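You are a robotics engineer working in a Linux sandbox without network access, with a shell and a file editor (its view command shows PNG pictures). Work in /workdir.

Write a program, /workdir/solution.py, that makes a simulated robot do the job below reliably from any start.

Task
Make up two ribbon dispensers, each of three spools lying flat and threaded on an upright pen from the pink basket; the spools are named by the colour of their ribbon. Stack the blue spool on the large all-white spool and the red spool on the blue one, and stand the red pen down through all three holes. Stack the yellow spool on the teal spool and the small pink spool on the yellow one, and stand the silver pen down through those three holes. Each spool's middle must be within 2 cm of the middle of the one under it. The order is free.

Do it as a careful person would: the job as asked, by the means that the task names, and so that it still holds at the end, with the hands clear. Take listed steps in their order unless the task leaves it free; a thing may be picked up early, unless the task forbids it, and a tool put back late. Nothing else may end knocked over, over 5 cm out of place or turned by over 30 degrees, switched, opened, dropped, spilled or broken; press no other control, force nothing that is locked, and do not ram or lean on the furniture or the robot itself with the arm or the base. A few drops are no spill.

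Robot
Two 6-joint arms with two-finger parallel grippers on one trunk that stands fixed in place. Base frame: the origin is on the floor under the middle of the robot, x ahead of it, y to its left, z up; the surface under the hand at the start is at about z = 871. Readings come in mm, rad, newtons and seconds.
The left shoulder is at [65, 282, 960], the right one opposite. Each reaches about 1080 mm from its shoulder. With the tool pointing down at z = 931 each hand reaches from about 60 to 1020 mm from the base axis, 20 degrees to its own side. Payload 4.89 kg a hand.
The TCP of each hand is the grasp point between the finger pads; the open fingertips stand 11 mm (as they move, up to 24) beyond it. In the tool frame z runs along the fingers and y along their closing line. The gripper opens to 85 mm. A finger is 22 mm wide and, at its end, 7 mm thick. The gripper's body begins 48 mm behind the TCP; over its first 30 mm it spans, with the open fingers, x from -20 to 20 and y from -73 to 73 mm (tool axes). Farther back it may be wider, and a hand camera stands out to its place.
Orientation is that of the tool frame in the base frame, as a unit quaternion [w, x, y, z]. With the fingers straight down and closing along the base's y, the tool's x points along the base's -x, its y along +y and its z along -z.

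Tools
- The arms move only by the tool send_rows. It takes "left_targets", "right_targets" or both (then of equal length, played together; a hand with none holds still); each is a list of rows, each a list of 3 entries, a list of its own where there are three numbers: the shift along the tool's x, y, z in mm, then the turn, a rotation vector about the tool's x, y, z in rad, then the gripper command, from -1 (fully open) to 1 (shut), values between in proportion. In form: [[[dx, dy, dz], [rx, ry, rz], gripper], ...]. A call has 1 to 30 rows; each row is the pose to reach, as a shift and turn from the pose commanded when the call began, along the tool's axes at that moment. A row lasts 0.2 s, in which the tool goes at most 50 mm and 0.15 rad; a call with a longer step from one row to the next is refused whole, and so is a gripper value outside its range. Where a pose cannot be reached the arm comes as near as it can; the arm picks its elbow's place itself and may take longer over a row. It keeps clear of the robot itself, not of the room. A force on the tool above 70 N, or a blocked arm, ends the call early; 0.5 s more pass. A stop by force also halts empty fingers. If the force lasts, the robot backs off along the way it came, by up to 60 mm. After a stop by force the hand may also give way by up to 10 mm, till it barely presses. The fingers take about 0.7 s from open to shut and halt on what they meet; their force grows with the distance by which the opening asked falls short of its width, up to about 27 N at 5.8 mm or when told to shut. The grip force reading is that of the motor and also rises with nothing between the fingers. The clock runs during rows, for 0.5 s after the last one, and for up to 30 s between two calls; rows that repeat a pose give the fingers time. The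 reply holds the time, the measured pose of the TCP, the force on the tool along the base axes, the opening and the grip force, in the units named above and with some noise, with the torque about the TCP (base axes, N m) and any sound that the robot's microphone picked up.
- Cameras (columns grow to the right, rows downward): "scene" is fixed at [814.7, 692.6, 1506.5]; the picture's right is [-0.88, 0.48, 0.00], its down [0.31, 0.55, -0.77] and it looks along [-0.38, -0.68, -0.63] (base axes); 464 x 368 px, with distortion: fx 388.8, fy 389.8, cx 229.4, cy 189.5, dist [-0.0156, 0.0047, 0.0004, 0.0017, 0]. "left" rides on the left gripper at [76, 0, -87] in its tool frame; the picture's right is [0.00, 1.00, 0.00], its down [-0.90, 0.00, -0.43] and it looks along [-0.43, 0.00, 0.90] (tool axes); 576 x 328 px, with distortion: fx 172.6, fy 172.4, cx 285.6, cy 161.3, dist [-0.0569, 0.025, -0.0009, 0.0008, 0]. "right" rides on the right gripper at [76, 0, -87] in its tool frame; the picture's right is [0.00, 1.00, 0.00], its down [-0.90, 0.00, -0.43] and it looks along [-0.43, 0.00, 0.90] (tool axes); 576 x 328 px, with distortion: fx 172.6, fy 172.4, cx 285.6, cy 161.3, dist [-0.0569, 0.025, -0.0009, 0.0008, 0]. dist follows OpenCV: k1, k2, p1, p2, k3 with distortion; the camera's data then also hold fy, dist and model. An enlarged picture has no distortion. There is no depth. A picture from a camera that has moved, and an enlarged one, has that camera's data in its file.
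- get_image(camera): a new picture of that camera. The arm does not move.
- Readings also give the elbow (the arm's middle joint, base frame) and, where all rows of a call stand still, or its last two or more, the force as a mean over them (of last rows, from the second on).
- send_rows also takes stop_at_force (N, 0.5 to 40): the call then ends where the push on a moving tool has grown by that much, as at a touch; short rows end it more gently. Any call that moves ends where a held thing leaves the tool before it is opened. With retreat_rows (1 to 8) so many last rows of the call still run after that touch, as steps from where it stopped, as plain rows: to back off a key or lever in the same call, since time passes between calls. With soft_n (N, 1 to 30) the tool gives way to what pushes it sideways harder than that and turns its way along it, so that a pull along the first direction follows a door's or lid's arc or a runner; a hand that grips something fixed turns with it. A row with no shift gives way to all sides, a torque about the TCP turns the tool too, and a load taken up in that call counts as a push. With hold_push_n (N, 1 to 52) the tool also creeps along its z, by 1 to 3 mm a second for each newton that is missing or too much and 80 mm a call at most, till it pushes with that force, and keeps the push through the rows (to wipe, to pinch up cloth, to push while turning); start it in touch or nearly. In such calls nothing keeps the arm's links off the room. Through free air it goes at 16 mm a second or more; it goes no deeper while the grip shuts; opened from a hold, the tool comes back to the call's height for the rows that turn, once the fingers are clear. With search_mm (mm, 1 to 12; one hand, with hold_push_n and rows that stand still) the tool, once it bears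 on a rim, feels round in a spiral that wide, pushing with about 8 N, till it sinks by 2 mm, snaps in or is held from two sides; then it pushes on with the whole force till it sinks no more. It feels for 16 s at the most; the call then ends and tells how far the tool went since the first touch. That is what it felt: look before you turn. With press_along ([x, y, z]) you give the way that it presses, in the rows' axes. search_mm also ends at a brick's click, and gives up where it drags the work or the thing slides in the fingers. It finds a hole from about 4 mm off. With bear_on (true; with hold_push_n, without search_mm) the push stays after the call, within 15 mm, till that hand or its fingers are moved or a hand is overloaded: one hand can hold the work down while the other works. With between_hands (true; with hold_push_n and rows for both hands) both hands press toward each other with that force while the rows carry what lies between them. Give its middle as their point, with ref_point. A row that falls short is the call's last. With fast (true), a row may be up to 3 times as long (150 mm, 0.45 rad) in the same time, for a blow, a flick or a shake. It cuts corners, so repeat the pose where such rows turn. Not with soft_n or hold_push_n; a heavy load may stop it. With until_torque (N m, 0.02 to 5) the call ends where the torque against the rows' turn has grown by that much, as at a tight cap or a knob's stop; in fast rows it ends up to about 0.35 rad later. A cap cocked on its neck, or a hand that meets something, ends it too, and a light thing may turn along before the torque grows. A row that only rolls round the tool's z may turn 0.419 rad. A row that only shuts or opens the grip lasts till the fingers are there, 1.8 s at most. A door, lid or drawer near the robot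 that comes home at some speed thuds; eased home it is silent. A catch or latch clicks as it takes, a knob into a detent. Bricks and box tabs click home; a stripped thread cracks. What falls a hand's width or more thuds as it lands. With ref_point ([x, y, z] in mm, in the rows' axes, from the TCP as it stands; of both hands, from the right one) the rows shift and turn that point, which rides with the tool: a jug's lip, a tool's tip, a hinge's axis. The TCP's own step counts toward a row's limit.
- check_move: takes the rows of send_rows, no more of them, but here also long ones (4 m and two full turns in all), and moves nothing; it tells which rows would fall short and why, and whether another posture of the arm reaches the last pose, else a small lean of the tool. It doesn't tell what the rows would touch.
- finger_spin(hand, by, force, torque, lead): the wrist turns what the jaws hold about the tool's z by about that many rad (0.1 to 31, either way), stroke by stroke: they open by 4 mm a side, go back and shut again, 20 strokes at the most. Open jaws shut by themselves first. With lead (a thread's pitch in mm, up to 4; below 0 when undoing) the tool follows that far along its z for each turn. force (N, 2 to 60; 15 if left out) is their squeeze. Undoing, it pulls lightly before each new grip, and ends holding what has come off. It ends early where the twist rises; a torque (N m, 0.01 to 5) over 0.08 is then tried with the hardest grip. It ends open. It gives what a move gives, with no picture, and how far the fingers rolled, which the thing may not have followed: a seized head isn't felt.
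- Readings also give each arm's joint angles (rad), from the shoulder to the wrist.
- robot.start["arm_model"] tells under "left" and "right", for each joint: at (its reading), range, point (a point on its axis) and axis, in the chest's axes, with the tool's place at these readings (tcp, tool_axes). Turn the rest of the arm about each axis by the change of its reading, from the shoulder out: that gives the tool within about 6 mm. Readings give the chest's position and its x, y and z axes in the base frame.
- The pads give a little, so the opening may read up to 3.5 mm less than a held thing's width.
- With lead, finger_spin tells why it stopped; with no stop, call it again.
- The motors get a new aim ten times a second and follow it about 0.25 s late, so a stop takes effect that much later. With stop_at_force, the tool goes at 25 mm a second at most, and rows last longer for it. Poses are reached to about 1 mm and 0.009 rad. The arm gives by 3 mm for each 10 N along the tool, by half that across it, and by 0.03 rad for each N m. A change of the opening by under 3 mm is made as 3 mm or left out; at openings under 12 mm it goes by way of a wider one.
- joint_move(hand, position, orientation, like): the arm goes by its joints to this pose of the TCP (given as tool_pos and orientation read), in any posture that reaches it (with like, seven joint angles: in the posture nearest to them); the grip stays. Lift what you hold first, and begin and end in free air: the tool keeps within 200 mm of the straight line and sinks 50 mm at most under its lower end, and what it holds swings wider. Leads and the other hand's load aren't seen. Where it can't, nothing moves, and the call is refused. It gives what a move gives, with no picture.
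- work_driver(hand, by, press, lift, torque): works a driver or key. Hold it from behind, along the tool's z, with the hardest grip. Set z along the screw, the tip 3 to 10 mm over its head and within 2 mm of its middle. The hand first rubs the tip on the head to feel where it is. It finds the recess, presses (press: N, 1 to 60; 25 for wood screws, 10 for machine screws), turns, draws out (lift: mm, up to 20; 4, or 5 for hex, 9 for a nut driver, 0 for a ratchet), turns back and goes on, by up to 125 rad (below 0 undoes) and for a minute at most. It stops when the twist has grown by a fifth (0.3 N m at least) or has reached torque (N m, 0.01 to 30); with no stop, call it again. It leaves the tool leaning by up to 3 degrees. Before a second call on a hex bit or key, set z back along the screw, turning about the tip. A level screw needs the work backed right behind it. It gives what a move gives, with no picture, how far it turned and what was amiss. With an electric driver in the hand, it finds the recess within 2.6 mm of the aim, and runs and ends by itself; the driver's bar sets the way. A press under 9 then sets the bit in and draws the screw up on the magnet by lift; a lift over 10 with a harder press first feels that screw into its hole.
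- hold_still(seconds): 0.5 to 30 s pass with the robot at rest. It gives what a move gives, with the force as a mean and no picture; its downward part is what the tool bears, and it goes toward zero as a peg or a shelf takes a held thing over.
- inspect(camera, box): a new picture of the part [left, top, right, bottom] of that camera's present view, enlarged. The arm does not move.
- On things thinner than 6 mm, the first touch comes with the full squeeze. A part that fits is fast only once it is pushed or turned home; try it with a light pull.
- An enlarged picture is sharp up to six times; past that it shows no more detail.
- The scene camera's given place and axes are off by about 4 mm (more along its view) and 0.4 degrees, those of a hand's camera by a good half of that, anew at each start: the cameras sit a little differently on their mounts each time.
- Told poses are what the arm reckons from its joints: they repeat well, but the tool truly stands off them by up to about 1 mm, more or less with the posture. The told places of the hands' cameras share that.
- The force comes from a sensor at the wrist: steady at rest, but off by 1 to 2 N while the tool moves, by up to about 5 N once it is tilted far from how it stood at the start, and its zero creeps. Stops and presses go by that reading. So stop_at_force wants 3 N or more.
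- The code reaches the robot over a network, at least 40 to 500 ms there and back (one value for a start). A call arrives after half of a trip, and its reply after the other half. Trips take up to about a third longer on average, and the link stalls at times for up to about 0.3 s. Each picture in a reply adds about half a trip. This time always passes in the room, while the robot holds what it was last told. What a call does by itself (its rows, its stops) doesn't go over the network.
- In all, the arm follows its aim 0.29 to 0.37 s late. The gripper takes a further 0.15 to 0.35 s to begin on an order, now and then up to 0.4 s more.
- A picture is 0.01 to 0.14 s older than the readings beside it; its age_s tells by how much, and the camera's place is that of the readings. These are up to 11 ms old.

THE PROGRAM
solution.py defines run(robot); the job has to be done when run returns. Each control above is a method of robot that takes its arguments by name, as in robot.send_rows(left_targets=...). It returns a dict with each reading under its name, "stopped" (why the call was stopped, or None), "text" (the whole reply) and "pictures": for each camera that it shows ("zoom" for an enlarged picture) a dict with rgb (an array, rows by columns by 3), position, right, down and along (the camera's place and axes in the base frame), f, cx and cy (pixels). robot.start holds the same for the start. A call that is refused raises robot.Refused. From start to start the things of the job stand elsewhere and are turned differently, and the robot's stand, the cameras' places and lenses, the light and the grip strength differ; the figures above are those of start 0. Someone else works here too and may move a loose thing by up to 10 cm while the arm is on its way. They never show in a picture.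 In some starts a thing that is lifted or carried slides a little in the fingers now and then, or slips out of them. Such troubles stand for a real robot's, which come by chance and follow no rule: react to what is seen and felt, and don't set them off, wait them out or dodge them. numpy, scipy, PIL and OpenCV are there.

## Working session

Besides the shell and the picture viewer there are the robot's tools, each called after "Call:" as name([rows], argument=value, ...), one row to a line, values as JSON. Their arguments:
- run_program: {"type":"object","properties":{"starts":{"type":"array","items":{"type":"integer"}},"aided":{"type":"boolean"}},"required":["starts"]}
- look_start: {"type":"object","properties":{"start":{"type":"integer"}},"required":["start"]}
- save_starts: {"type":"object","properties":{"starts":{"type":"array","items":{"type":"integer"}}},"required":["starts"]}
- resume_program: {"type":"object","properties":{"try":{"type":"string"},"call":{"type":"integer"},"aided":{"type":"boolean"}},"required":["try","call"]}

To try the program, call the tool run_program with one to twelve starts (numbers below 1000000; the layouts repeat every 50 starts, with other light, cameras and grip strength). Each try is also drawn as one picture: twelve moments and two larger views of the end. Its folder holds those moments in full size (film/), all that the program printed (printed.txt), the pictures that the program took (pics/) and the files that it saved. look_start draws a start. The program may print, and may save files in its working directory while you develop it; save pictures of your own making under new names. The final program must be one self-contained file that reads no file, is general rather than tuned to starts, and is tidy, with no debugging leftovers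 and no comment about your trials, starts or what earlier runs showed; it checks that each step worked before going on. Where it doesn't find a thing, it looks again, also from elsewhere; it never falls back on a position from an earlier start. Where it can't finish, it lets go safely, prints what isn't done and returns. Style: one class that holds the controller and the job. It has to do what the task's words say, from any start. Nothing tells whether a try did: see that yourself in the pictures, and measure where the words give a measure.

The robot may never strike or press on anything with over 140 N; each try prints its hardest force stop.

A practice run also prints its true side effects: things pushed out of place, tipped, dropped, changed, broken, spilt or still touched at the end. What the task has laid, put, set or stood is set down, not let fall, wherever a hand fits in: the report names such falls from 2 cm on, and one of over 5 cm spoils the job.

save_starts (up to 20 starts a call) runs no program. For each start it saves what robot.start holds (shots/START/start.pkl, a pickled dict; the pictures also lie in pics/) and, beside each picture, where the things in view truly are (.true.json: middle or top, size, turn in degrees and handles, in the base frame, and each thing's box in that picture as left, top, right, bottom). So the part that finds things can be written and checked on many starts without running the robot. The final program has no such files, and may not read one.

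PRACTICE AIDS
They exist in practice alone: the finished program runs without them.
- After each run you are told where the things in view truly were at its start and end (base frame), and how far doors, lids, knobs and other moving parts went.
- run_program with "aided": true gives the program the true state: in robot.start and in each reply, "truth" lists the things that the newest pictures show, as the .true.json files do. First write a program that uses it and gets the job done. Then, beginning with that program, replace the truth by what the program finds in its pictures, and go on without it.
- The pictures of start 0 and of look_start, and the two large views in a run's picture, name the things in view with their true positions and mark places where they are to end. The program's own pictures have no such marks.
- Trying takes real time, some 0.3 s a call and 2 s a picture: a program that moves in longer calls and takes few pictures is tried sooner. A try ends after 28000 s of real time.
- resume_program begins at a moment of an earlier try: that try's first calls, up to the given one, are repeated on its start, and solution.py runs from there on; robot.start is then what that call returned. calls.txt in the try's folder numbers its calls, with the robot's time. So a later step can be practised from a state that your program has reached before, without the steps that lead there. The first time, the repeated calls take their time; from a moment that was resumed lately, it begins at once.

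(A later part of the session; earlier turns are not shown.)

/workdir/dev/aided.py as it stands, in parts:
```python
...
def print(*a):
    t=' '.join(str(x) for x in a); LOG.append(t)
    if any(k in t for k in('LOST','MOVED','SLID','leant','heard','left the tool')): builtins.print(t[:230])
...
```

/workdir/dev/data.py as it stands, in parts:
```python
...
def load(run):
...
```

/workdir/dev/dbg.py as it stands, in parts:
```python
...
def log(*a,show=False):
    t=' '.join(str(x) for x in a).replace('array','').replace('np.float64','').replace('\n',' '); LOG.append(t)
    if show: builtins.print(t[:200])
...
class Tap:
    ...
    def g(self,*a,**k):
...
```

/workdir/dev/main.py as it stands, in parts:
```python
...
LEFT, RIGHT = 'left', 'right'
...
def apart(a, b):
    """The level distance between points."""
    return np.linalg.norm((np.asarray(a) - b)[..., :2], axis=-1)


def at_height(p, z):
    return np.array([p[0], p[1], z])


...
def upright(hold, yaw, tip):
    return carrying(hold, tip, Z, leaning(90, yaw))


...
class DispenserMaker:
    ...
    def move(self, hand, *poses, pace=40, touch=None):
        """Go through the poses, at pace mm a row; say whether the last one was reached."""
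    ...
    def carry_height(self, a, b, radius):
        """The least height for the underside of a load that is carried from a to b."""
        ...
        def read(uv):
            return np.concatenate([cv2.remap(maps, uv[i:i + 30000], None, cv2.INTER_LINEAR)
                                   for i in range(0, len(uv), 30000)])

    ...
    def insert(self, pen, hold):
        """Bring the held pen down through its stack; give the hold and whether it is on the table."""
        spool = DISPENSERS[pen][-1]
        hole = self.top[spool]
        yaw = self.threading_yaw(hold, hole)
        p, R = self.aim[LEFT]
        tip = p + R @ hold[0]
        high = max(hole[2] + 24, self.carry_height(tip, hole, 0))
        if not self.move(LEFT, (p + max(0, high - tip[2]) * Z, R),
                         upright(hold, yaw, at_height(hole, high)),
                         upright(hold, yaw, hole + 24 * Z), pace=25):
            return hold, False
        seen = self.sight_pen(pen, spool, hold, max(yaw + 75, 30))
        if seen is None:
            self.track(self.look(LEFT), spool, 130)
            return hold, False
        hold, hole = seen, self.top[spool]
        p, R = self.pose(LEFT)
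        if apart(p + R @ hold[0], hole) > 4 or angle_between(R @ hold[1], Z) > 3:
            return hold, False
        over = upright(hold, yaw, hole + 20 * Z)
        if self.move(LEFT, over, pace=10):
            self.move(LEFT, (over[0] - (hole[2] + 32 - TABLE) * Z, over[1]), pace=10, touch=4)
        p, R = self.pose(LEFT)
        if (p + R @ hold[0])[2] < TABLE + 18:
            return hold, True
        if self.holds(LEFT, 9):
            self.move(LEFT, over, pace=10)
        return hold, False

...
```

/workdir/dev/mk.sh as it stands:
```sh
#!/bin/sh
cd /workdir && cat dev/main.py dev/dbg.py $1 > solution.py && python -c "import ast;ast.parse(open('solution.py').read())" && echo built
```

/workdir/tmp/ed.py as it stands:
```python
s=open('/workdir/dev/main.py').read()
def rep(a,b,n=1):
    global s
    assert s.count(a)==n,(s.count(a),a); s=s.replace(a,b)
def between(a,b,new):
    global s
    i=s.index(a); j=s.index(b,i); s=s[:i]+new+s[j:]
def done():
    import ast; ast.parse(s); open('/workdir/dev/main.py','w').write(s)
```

View /workdir/tmp/v.png

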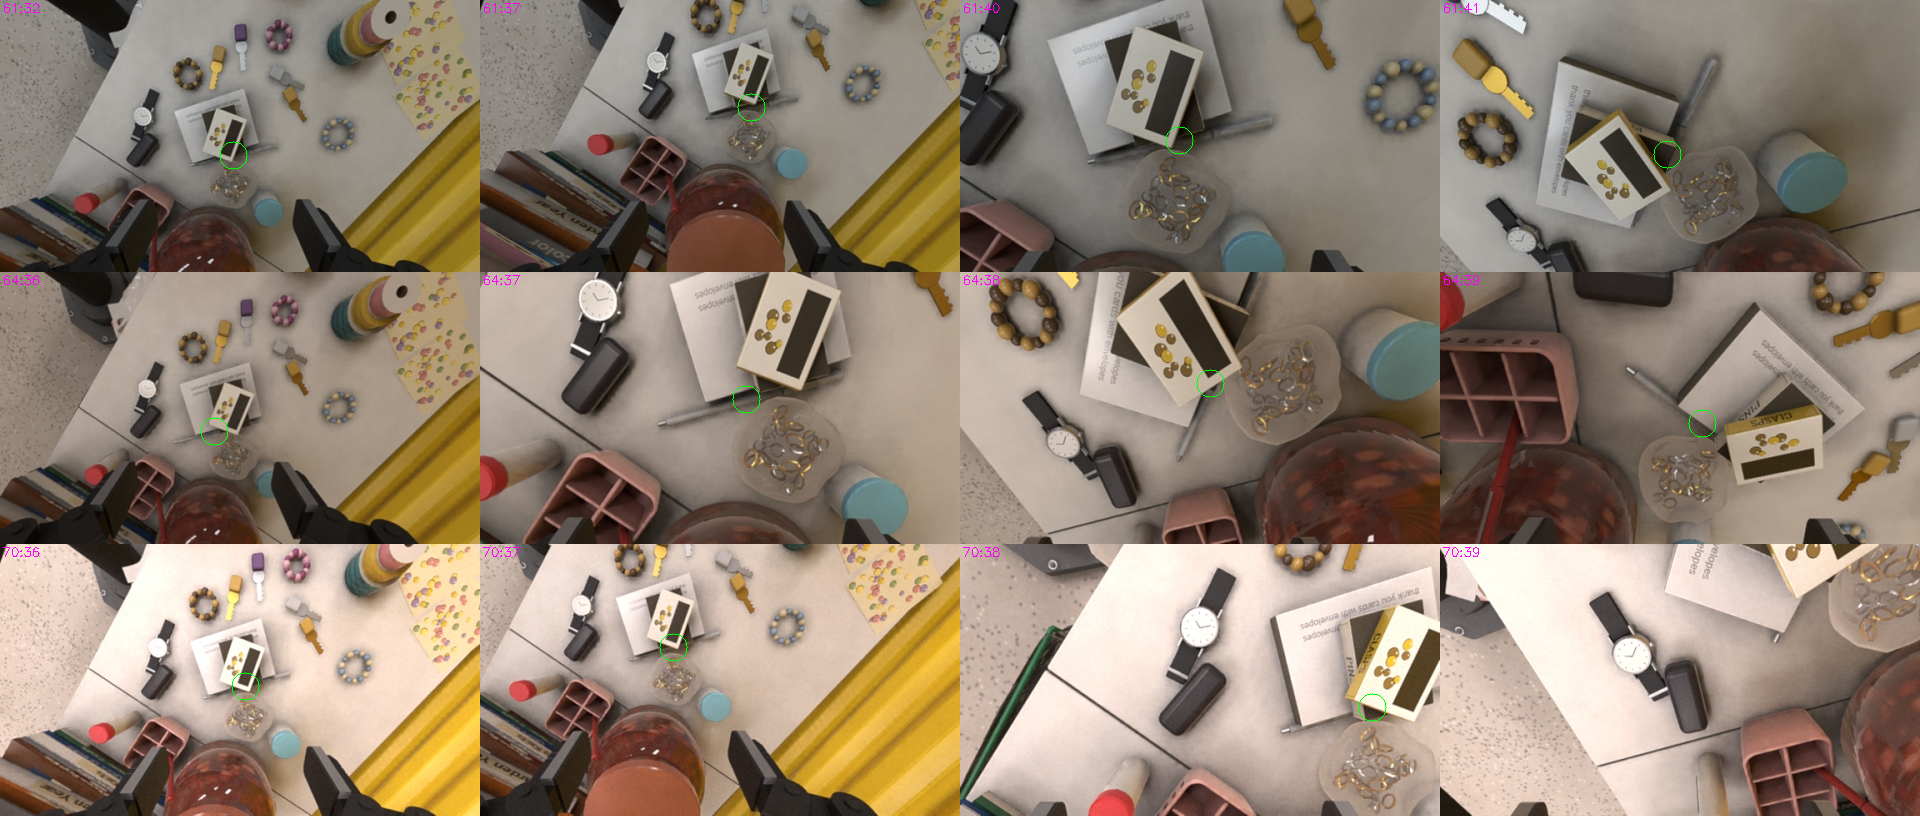

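```bash
cd /workdir && ls shots | tr '\n' ' '; cat > tmp/w2.py <<'E'
import json,glob,numpy as np
for s in (0,3):
    seen={}
    for f in glob.glob(f'/workdir/shots/{s}/pics/*.true.json')+glob.glob(f'/workdir/shots/{s}/*.true.json'):
        d=json.load(open(f)); L=d if isinstance(d,list) else d.get('things') or list(d.values())[0]
        for t in L: seen[(t['name'],tuple(t.get('centre') or t.get('top') or []))]=t
    print('start',s)
    for (n,c),t in sorted(seen.items(),key=lambda k:k[0][1][1] if k[0][1] else 0):
        if n not in('book','magazine'): print('  ',n,c,t.get('size'),t.get('yaw'))
E
dev/py tmp/w2.py
```

```text
0 1 10 11 12 13 14 15 16 17 18 19 2 20 21 22 23 24 25 26 27 28 29 3 4 5 6 7 8 9 start 0
   bag of foam balls (600.0, -513.0, 1162.0) [276.0, 150.0, 98.0] -90.0
   pattern packet (610.0, -492.0, 1111.0) [200.0, 150.0, 5.0] -76.0
   pen (681.0, -346.0, 952.0) [9.0, 8.0, 170.0] -98.0
   button jar lid (788.0, -285.0, 1050.0) [132.0, 132.0, 16.0] -90.0
   pen (682.0, -282.0, 947.0) [9.0, 8.0, 150.0] -91.0
   glue stick cap (572.0, -280.0, 967.0) [29.0, 29.0, 16.0] -90.0
   glue stick (572.0, -280.0, 915.0) [27.0, 27.0, 88.0] -90.0
   lipstick case (578.0, -193.0, 882.0) [70.0, 28.0, 22.0] -96.0
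   ribbon spool (502.0, 127.0, 883.0) [48.0, 46.0, 24.0] 163.0
   ribbon spool (757.0, 180.0, 894.0) [72.0, 68.0, 45.0] 88.0
   ribbon spool (653.0, 199.0, 896.0) [76.0, 72.0, 50.0] -153.0
   ribbon spool (760.0, 290.0, 881.0) [84.0, 80.0, 20.0] -90.0
   ribbon spool (511.0, 305.0, 878.0) [84.0, 80.0, 14.0] -136.0
   ribbon spool (659.0, 320.0, 881.0) [62.0, 59.0, 20.0] 121.0
start 3
   pattern packet (710.0, -492.0, 1111.0) [200.0, 150.0, 5.0] -76.0
   pen (781.0, -346.0, 952.0) [9.0, 8.0, 170.0] -98.0
   pen (782.0, -282.0, 947.0) [9.0, 8.0, 150.0] -91.0
   glue stick cap (672.0, -280.0, 967.0) [29.0, 29.0, 16.0] -90.0
   glue stick (672.0, -280.0, 915.0) [27.0, 27.0, 88.0] -90.0
   lipstick case (678.0, -193.0, 882.0) [70.0, 28.0, 22.0] -96.0
   wristwatch (648.0, -139.0, 877.0) [100.0, 34.0, 12.0] -82.0
   wired bead ring (676.0, -35.0, 877.0) [60.0, 53.0, 16.0] -90.0
   ribbon spool (609.0, 124.0, 883.0) [48.0, 46.0, 24.0] 131.0
   ribbon spool (877.0, 142.0, 893.0) [72.0, 68.0, 45.0] -3.0
   ribbon spool (730.0, 190.0, 896.0) [76.0, 72.0, 50.0] -90.0
   ribbon spool (860.0, 268.0, 881.0) [84.0, 80.0, 20.0] 88.0
   ribbon spool (615.0, 295.0, 878.0) [84.0, 80.0, 14.0] 93.0
   ribbon spool (748.0, 304.0, 881.0) [62.0, 59.0, 20.0] 39.0
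```

```bash
cd /workdir && grep -l "left the tool" runs/*/log.txt | while read f; do echo == $f; grep -n -B6 -A1 "left the tool" $f | grep -v '= \(fit_face\|note_spool\|spot_\)' | cut -c1-150 | tail -7; done | head -150
```

```text
== runs/011_start23/log.txt
155-#54 101.6 l [521.5, 174.8, 922.7] F [-0.1, 0.0, 0.2] w 64.5 rows 1 8  
156-#55 103.1 l [521.5, 174.5, 901.4] F [0.0, 0.2, 0.3] w 64.5 rows 4 5  
157-#56 105.2 l [521.5, 174.4, 901.5] F [-0.1, -0.1, 3.1] w 46.0 rows 1   
158-   = pick_spool -> -10 
159->>> put_spool pink yellow [769.2 159.6 960. ] -10
160:#57 107.4 l [610.1, 142.7, 983.3] F [-0.4, 0.0, -0.2] w 24.8 rows 16  stopped in row 8 (left hand): the held thing left the tool; the commanded po
161-   = put_spool -> False 
== runs/012_start58/log.txt
959-#578 1203.5 pic 210 left [233, 92, 338, 197]
960-   = sideways_error left silver pen [730.85 117.32 867.25] [624.43   5.07 877.21] -> [ 1.45 -1.37 -0.  ] 
961-#579 1206.4 l [635.3, 12.6, 899.1] F [-0.9, -0.4, 3.5] w 25.6 rows 2 5  
962-   = feel_in left [634.73  13.02 897.45] [-0. -0. -1.] -> True 
963-#580 1207.9 l [635.0, 12.8, 898.3] F [-0.6, -0.8, 1.0] w 8.8 rows 1   
964:#581 1209.9 l [633.1, 14.0, 1036.3] F [-0.5, -0.6, -0.3] w 0.0 rows 13  stopped in row 8 (left hand): the held thing left the tool; the commanded 
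965-   = pick_up_pen -> (([103.57,   0.  , 115.42]), ([-0.77,  0.  , -0.64])) 
== runs/013_start62/log.txt
299-#128 279.8 pic 36 left [231, 72, 340, 182]
300-   = sideways_error left silver pen [ 751.9  -245.51  877.02] [ 767.61 -105.77  942.22] -> [-0.5   0.06 -0.  ] 
301-#129 282.9 l [765.2, -124.2, 954.8] F [0.0, 0.5, 1.3] w 20.0 rows 2 5  
302-   = feel_in left [ 765.06 -124.06  954.63] [-0. -0. -1.] -> True 
303-#130 284.5 l [765.2, -124.2, 954.8] F [0.3, 0.3, 1.0] w 8.5 rows 1   
304:#131 286.4 l [756.7, -116.9, 1024.6] F [0.3, -1.3, 1.4] w 0.0 rows 13  stopped in row 5 (left hand): the held thing left the tool; the commanded p
305-#132 288.1 l [752.5, -114.0, 1036.7] F [0.2, 0.1, 1.0] w 0.0 rows 4   
== runs/013_start63/log.txt
417-#197 469.9 l [539.5, 111.7, 896.2] F [0.8, 0.1, 0.3] w 20.0 rows 3   
418-   = feel_in left [539.55 112.1  893.52] [-0. -0. -1.] -> True 
419-#198 471.8 l [539.5, 111.7, 896.3] F [0.7, 0.5, 0.3] w 8.9 rows 1   
420-#199 475.9 l [538.9, 113.6, 1130.0] F [0.5, -0.3, -0.7] w 8.9 rows 15   
421->> lay_pen left red pen
422:#200 482.7 l [572.0, 229.8, 1093.1] F [0.7, 0.3, 0.1] w 0.0 rows 30  stopped in row 28 (left hand): the held thing left the tool; the commanded po
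423-#201 484.3 l [572.0, 229.4, 1092.9] F [0.4, 0.5, 0.3] w 15.9 rows 1   
== runs/013_start66/log.txt
493-#233 460.0 pic 66 left [230, 99, 341, 210]
494-   = sideways_error left red pen [519.74 146.69 875.  ] [516.97 281.66 876.67] -> [ 0.25  0.   -0.  ] 
495-#234 462.6 l [517.8, 269.7, 896.5] F [-1.2, 1.8, 3.1] w 20.5 rows 2 5  
496-   = feel_in left [517.46 269.9  895.55] [-0. -0. -1.] -> True 
497-#235 464.1 l [517.4, 270.0, 896.7] F [-2.4, 2.6, 5.2] w 8.7 rows 1   
498:#236 466.2 l [516.8, 269.6, 1036.0] F [-0.5, 1.7, 1.4] w 0.0 rows 15  stopped in row 9 (left hand): the held thing left the tool; the commanded po
499-#237 467.9 l [516.7, 269.5, 1116.7] F [-1.5, 2.8, 0.8] w 0.0 rows 5   
```

```bash
cd /workdir && ls runs | tr '\n' ' '; echo; for f in runs/00*/log.txt runs/010*/log.txt runs/011*/log.txt; do if grep -q thud $f; then echo == $f; grep -n -B9 -A1 "thud" $f | grep -v '= \(fit_face\|note_spool\|spot_\)' | cut -c1-150 | head -12; fi; done | head -90; grep -c . /dev/null; for f in runs/01[23]*/log.txt; do echo $f $(grep -c 'w 8\.[0-9] rows 1 ' $f) $(grep -c 'left the tool' $f); done
```

```text
003_start0 004_start0 005_start0 006_start0 007_start0 008_start1 008_start2 008_start6 008_start8 009_start10 009_start11 009_start12 009_start3 009_start4 009_start5 009_start7 009_start9 010_start50 010_start51 011_start13 011_start14 011_start15 011_start16 011_start17 011_start18 011_start19 011_start20 011_start21 011_start22 011_start23 011_start24 012_start25 012_start26 012_start27 012_start28 012_start29 012_start52 012_start53 012_start54 012_start55 012_start56 012_start57 012_start58 013_start59 013_start60 013_start61 013_start62 013_start63 013_start64 013_start65 013_start66 013_start67 013_start68 013_start69 013_start70 
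== runs/009_start3/log.txt
223-   MOVED 375.5 ('red pen', 'silver pen') white [794.  87. 907.] -> [775. 192. 907.] tilt 90
224-   MOVED 375.5 ('red pen', 'silver pen') red [770. 133. 911.] -> [724. 200. 911.] tilt 90
225-   CHANGED 375.5 ('red pen', 'silver pen') silver pen [ 759. -317. 1046.] -> [ 815.  261. 1009.] tilt 2
226-381.1 right [ 758.6  169.9 1144. ] e [ 0.17 -0.19 -0.67] [-2.  4. -3.] F [-0.6, -1.1, 0.8] w 24.5 0.1  
227-SLID silver pen [-2.25 -0.98 -1.99]
228-384.1 left [ 805.7  262.8 1075.4] e [-0.38 -0.28  0.24] [ 9. -7.  4.] F [0.4, 0.2, 0.0] w 7.9 33.9  
229-385.7 left [ 805.4  262.8 1068.9] e [-0.68 -0.28 46.74] [10. -9.  6.] F [0.8, 0.1, 2.3] w 7.9 34.2 stopped in row 1 (left hand): the force on the 
230-   CHANGED 385.7 ('red pen', 'silver pen') silver pen [ 815.  260. 1008.] -> [ 815.  262. 1002.] tilt 2
231-387.9 left grip 35 -> 35.6 0.2 F [0.7, 0.2, 0.6] 
232:390.1 left [ 764.3  271.4 1111.5] e [0.55 0.62 0.15] [-1.  2. -3.] F [0.5, 0.5, 0.5] w 35.6 0.1  ['heard: thud']
233-   CHANGED 390.1 ('red pen', 'silver pen') silver pen [ 815.  262. 1002.] -> [706. 233. 875.] tilt 90
== runs/009_start7/log.txt
130-165.4 left [919.6 189.4 966.1] e [ -2.4    0.4  -11.14] [-6. -4.  6.] F [0.0, 0.0, -0.1] w 45.6 26.3  
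131-   CHANGED 165.4 ('pink',) pink [922. 188. 903.] -> [920. 189. 954.] tilt 1
132-rel pink [0.4  0.6  0.14]
133-LOST pink
134-167.2 left grip 64 -> 63.8 0.0 F [0.2, -0.2, 0.0] 
135-168.2 left [918.1 190.2 976.5] e [ -1.5   0.8 -53.5] [ 2. -8.  0.] F [0.1, -0.1, -0.1] w 63.8 0.1  
136-   CHANGED 168.2 ('pink',) pink [920. 189. 955.] -> [919. 188. 903.] tilt 1
137-yaw (25.0, 0)
138-170.1 left [915.9 191.  986.5] e [ 340.9 -116.   -23.5] [ -6. -14.   6.] F [0.6, 0.1, -0.6] w 84.7 0.0  
139:173.6 left [579.8 304.8 943.1] e [ 4.8 -2.2 13.1] [-36. -14.   4.] F [9.8, -8.4, 30.5] w 83.6 0.1  ['heard: thud']
140-   MOVED 173.6 ('to', 'red?') blue [680. 240. 931.] -> [554. 300. 931.] tilt 0
0
runs/012_start25/log.txt 2 0
runs/012_start26/log.txt 3 0
runs/012_start27/log.txt 5 0
runs/012_start28/log.txt 5 0
runs/012_start29/log.txt 8 0
runs/012_start52/log.txt 7 0
runs/012_start53/log.txt 5 0
runs/012_start54/log.txt 2 0
runs/012_start55/log.txt 4 0
runs/012_start56/log.txt 6 0
runs/012_start57/log.txt 4 0
runs/012_start58/log.txt 7 1
runs/013_start59/log.txt 6 0
runs/013_start60/log.txt 6 0
runs/013_start61/log.txt 3 0
runs/013_start62/log.txt 8 1
runs/013_start63/log.txt 8 2
runs/013_start64/log.txt 6 0
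runs/013_start65/log.txt 7 0
runs/013_start66/log.txt 5 1
runs/013_start67/log.txt 6 0
runs/013_start68/log.txt 8 0
runs/013_start69/log.txt 4 0
runs/013_start70/log.txt 5 0
```

```bash
cd /workdir && cat > tmp/w3.py <<'E'
import glob,re,numpy as np
for f in sorted(glob.glob('/workdir/runs/01[23]*/log.txt')):
    L=open(f).read().split('\n'); b=None
    for i,l in enumerate(L):
        m=re.search(r'spot_basket.*\(\[([^\]]*)\]\), (-?\d+)\)',l)
        if m: b=np.array([float(x) for x in m.group(1).split(',')])
        if 'HARNESS' in l:
            pen=l.strip().split('of ')[1]; p=np.array([float(x) for x in l.split('[')[1].split(']')[0].split(',')])
            t=next((k for k in L[i:] if 'TRUE '+pen in k),None)
            q=t and np.array([float(x) for x in t.split('-> [')[1].split(']')[0].split(',')])
            off=np.r_[b[:2]-[645,-290],0].round(-1)
            print(f.split('/')[-2][-2:],pen[:3],'hand',(p-off).round(),'->',None if t is None else (q-off).round(),t and t.split(']')[-1])
E
dev/py tmp/w3.py; grep -n "LOST\|SLID" runs/009*/log.txt runs/008*/log.txt | grep -i "lost" | head
```

```text
25 red hand [ 642. -104. 1122.] -> [ 590. -142.  875.]  tilt 90 yaw -149.0
26 sil hand [ 704.  -62. 1142.] -> [747. -76. 875.]  tilt 90 yaw -40.0
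26 red hand [ 643. -265. 1114.] -> [ 611. -208.  875.]  tilt 90 yaw -40.0
27 sil hand [ 750.   -9. 1141.] -> [782.   9. 877.]  tilt 89 yaw 165.0
27 red hand [ 632.   68. 1118.] -> [689.  35. 884.]  tilt 83 yaw 153.0
28 sil hand [ 641. -243. 1085.] -> [ 640. -297.  952.]  tilt 28 yaw -154.0
28 red hand [ 643.  217. 1117.] -> [699. 183. 875.]  tilt 90 yaw -47.0
29 sil hand [ 733.   47. 1139.] -> [746.  55. 908.]  tilt 67 yaw -28.0
29 red hand [ 653.  108. 1118.] -> [648.  81. 883.]  tilt 96 yaw -158.0
52 sil hand [ 734.   47. 1141.] -> [799.  41. 877.]  tilt 91 yaw 140.0
52 red hand [ 651. -275. 1125.] -> [ 679. -308.  940.]  tilt 33 yaw -128.0
53 sil hand [ 715.  -41. 1142.] -> [775. -15. 877.]  tilt 89 yaw 177.0
53 red hand [ 632.  -26. 1117.] -> [555.  13. 883.]  tilt 96 yaw -177.0
54 sil hand [ 772.  125. 1141.] -> [846. 153. 875.]  tilt 90 yaw -40.0
54 red hand [ 628.  143. 1117.] -> [592. 128. 875.]  tilt 90 yaw -140.0
55 sil hand [ 765.  162. 1140.] -> [728. 131. 875.]  tilt 90 yaw -154.0
55 red hand [ 645. -268. 1117.] -> [ 640. -185.  888.]  tilt 80 yaw -88.0
56 sil hand [ 727.   26. 1140.] -> [778.  55. 877.]  tilt 92 yaw -31.0
56 red hand [ 639.  -31. 1121.] -> [596. -29. 891.]  tilt 102 yaw -135.0
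57 sil hand [ 643. -254. 1086.] -> [ 641. -306.  952.]  tilt 28 yaw -109.0
57 red hand [ 625.  191. 1115.] -> [716. 148. 875.]  tilt 90 yaw 112.0
58 sil hand [ 716.  -22. 1141.] -> [773. -25. 876.]  tilt 89 yaw -22.0
58 red hand [ 632.   45. 1117.] -> [536.  70. 875.]  tilt 90 yaw 31.0
59 sil hand [ 673. -181. 1143.] -> [ 660. -233.  954.]  tilt 24 yaw -123.0
59 red hand [ 647. -128. 1122.] -> [ 681. -151.  875.]  tilt 90 yaw 140.0
60 sil hand [ 650. -274. 1144.] -> [ 659. -314.  954.]  tilt 25 yaw -124.0
60 red hand [ 648.  -34. 1118.] -> [508. -13. 875.]  tilt 90 yaw -46.0
61 sil hand [ 704.  -68. 1142.] -> [ 723. -106.  875.]  tilt 90 yaw -42.0
61 red hand [ 633.  -36. 1120.] -> [610. -40. 877.]  tilt 88 yaw -34.0
62 sil hand [ 695. -132. 1143.] -> [ 709. -177.  910.]  tilt 66 yaw 177.0
62 red hand [ 636.  -28. 1120.] -> [610. -28. 877.]  tilt 88 yaw 156.0
63 red hand [ 629.   46. 1119.] -> [560.   7. 876.]  tilt 91 yaw 62.0
64 sil hand [ 703.  -66. 1141.] -> [ 697. -133.  875.]  tilt 90 yaw -40.0
64 red hand [ 626.  121. 1116.] -> [612. 133. 875.]  tilt 90 yaw 29.0
65 sil hand [ 687. -158. 1142.] -> [ 665. -168.  875.]  tilt 90 yaw 140.0
65 red hand [ 655.   49. 1120.] -> [590.  55. 883.]  tilt 96 yaw 175.0
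66 sil hand [ 678. -160. 1143.] -> [ 693. -168.  913.]  tilt 63 yaw 12.0
66 red hand [ 640.  -80. 1121.] -> [ 572. -100.  891.]  tilt 96 yaw -13.0
67 sil hand [ 716.  -21. 1141.] -> [762. -10. 877.]  tilt 89 yaw 177.0
67 red hand [ 632.   67. 1118.] -> [638.  65. 877.]  tilt 91 yaw -178.0
68 sil hand [ 733.  -22. 1143.] -> [783.  14. 877.]  tilt 89 yaw -18.0
68 red hand [ 649.  -59. 1122.] -> [603. -14. 891.]  tilt 103 yaw -130.0
69 sil hand [ 690. -163. 1142.] -> [ 696. -137.  875.]  tilt 90 yaw 146.0
69 red hand [ 640.  193. 1115.] -> [642. 144. 946.]  tilt 0 yaw -74.0
70 sil hand [ 693. -103. 1143.] -> [ 715. -104.  875.]  tilt 90 yaw 142.0
70 red hand [ 638.  137. 1118.] -> [641. 108. 917.]  tilt 55 yaw -40.0
runs/009_start10/log.txt:18:LOST yellow
runs/009_start10/log.txt:32:LOST yellow
runs/009_start10/log.txt:46:LOST yellow
runs/009_start10/log.txt:60:LOST yellow
runs/009_start10/log.txt:93:LOST pink
runs/009_start10/log.txt:107:LOST pink
runs/009_start10/log.txt:121:LOST pink
runs/009_start10/log.txt:135:LOST pink
runs/009_start11/log.txt:57:LOST pink
runs/009_start11/log.txt:71:LOST pinkgrep: runs/008*/log.txt: No such file or directory
```

```bash
cd /workdir && cp dev/main.py dev/main_v3.py && cat > tmp/e5.py <<'E'
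import sys; sys.path.insert(0,'/workdir/tmp')
from ed import *
rep('''        high = max(hole[2] + 24, self.carry_height(tip, hole, 0))
        if not self.move(LEFT, (p + max(0, high - tip[2]) * Z, R),
                         upright(hold, yaw, at_height(hole, high)),
                         upright(hold, yaw, hole + 24 * Z), pace=25):
            return hold, False
''','''        way = [hole]
        if apart(tip, self.basket[0]) < 50:  # pass the pile of boxes on its open side
            way.insert(0, self.basket[0] + 290 * Y)
        high = max(hole[2] + 24, *(self.carry_height(*leg, 0) for leg in zip([tip] + way, way)))
        if not self.move(LEFT, (p + max(0, high - tip[2]) * Z, R),
                         *(upright(hold, yaw, at_height(point, high)) for point in way),
                         upright(hold, yaw, hole + 24 * Z), pace=25):
            return hold, False
''')
done()
E
dev/py tmp/e5.py; cat > dev/h3.py <<'E'

def plan_drops(g): return {str(n):g.uniform(40,300) for n in g.choice(['yellow','blue','pink','red'],2,replace=False)}
E
sh dev/mk.sh dev/h3.py
```

```text
built
```

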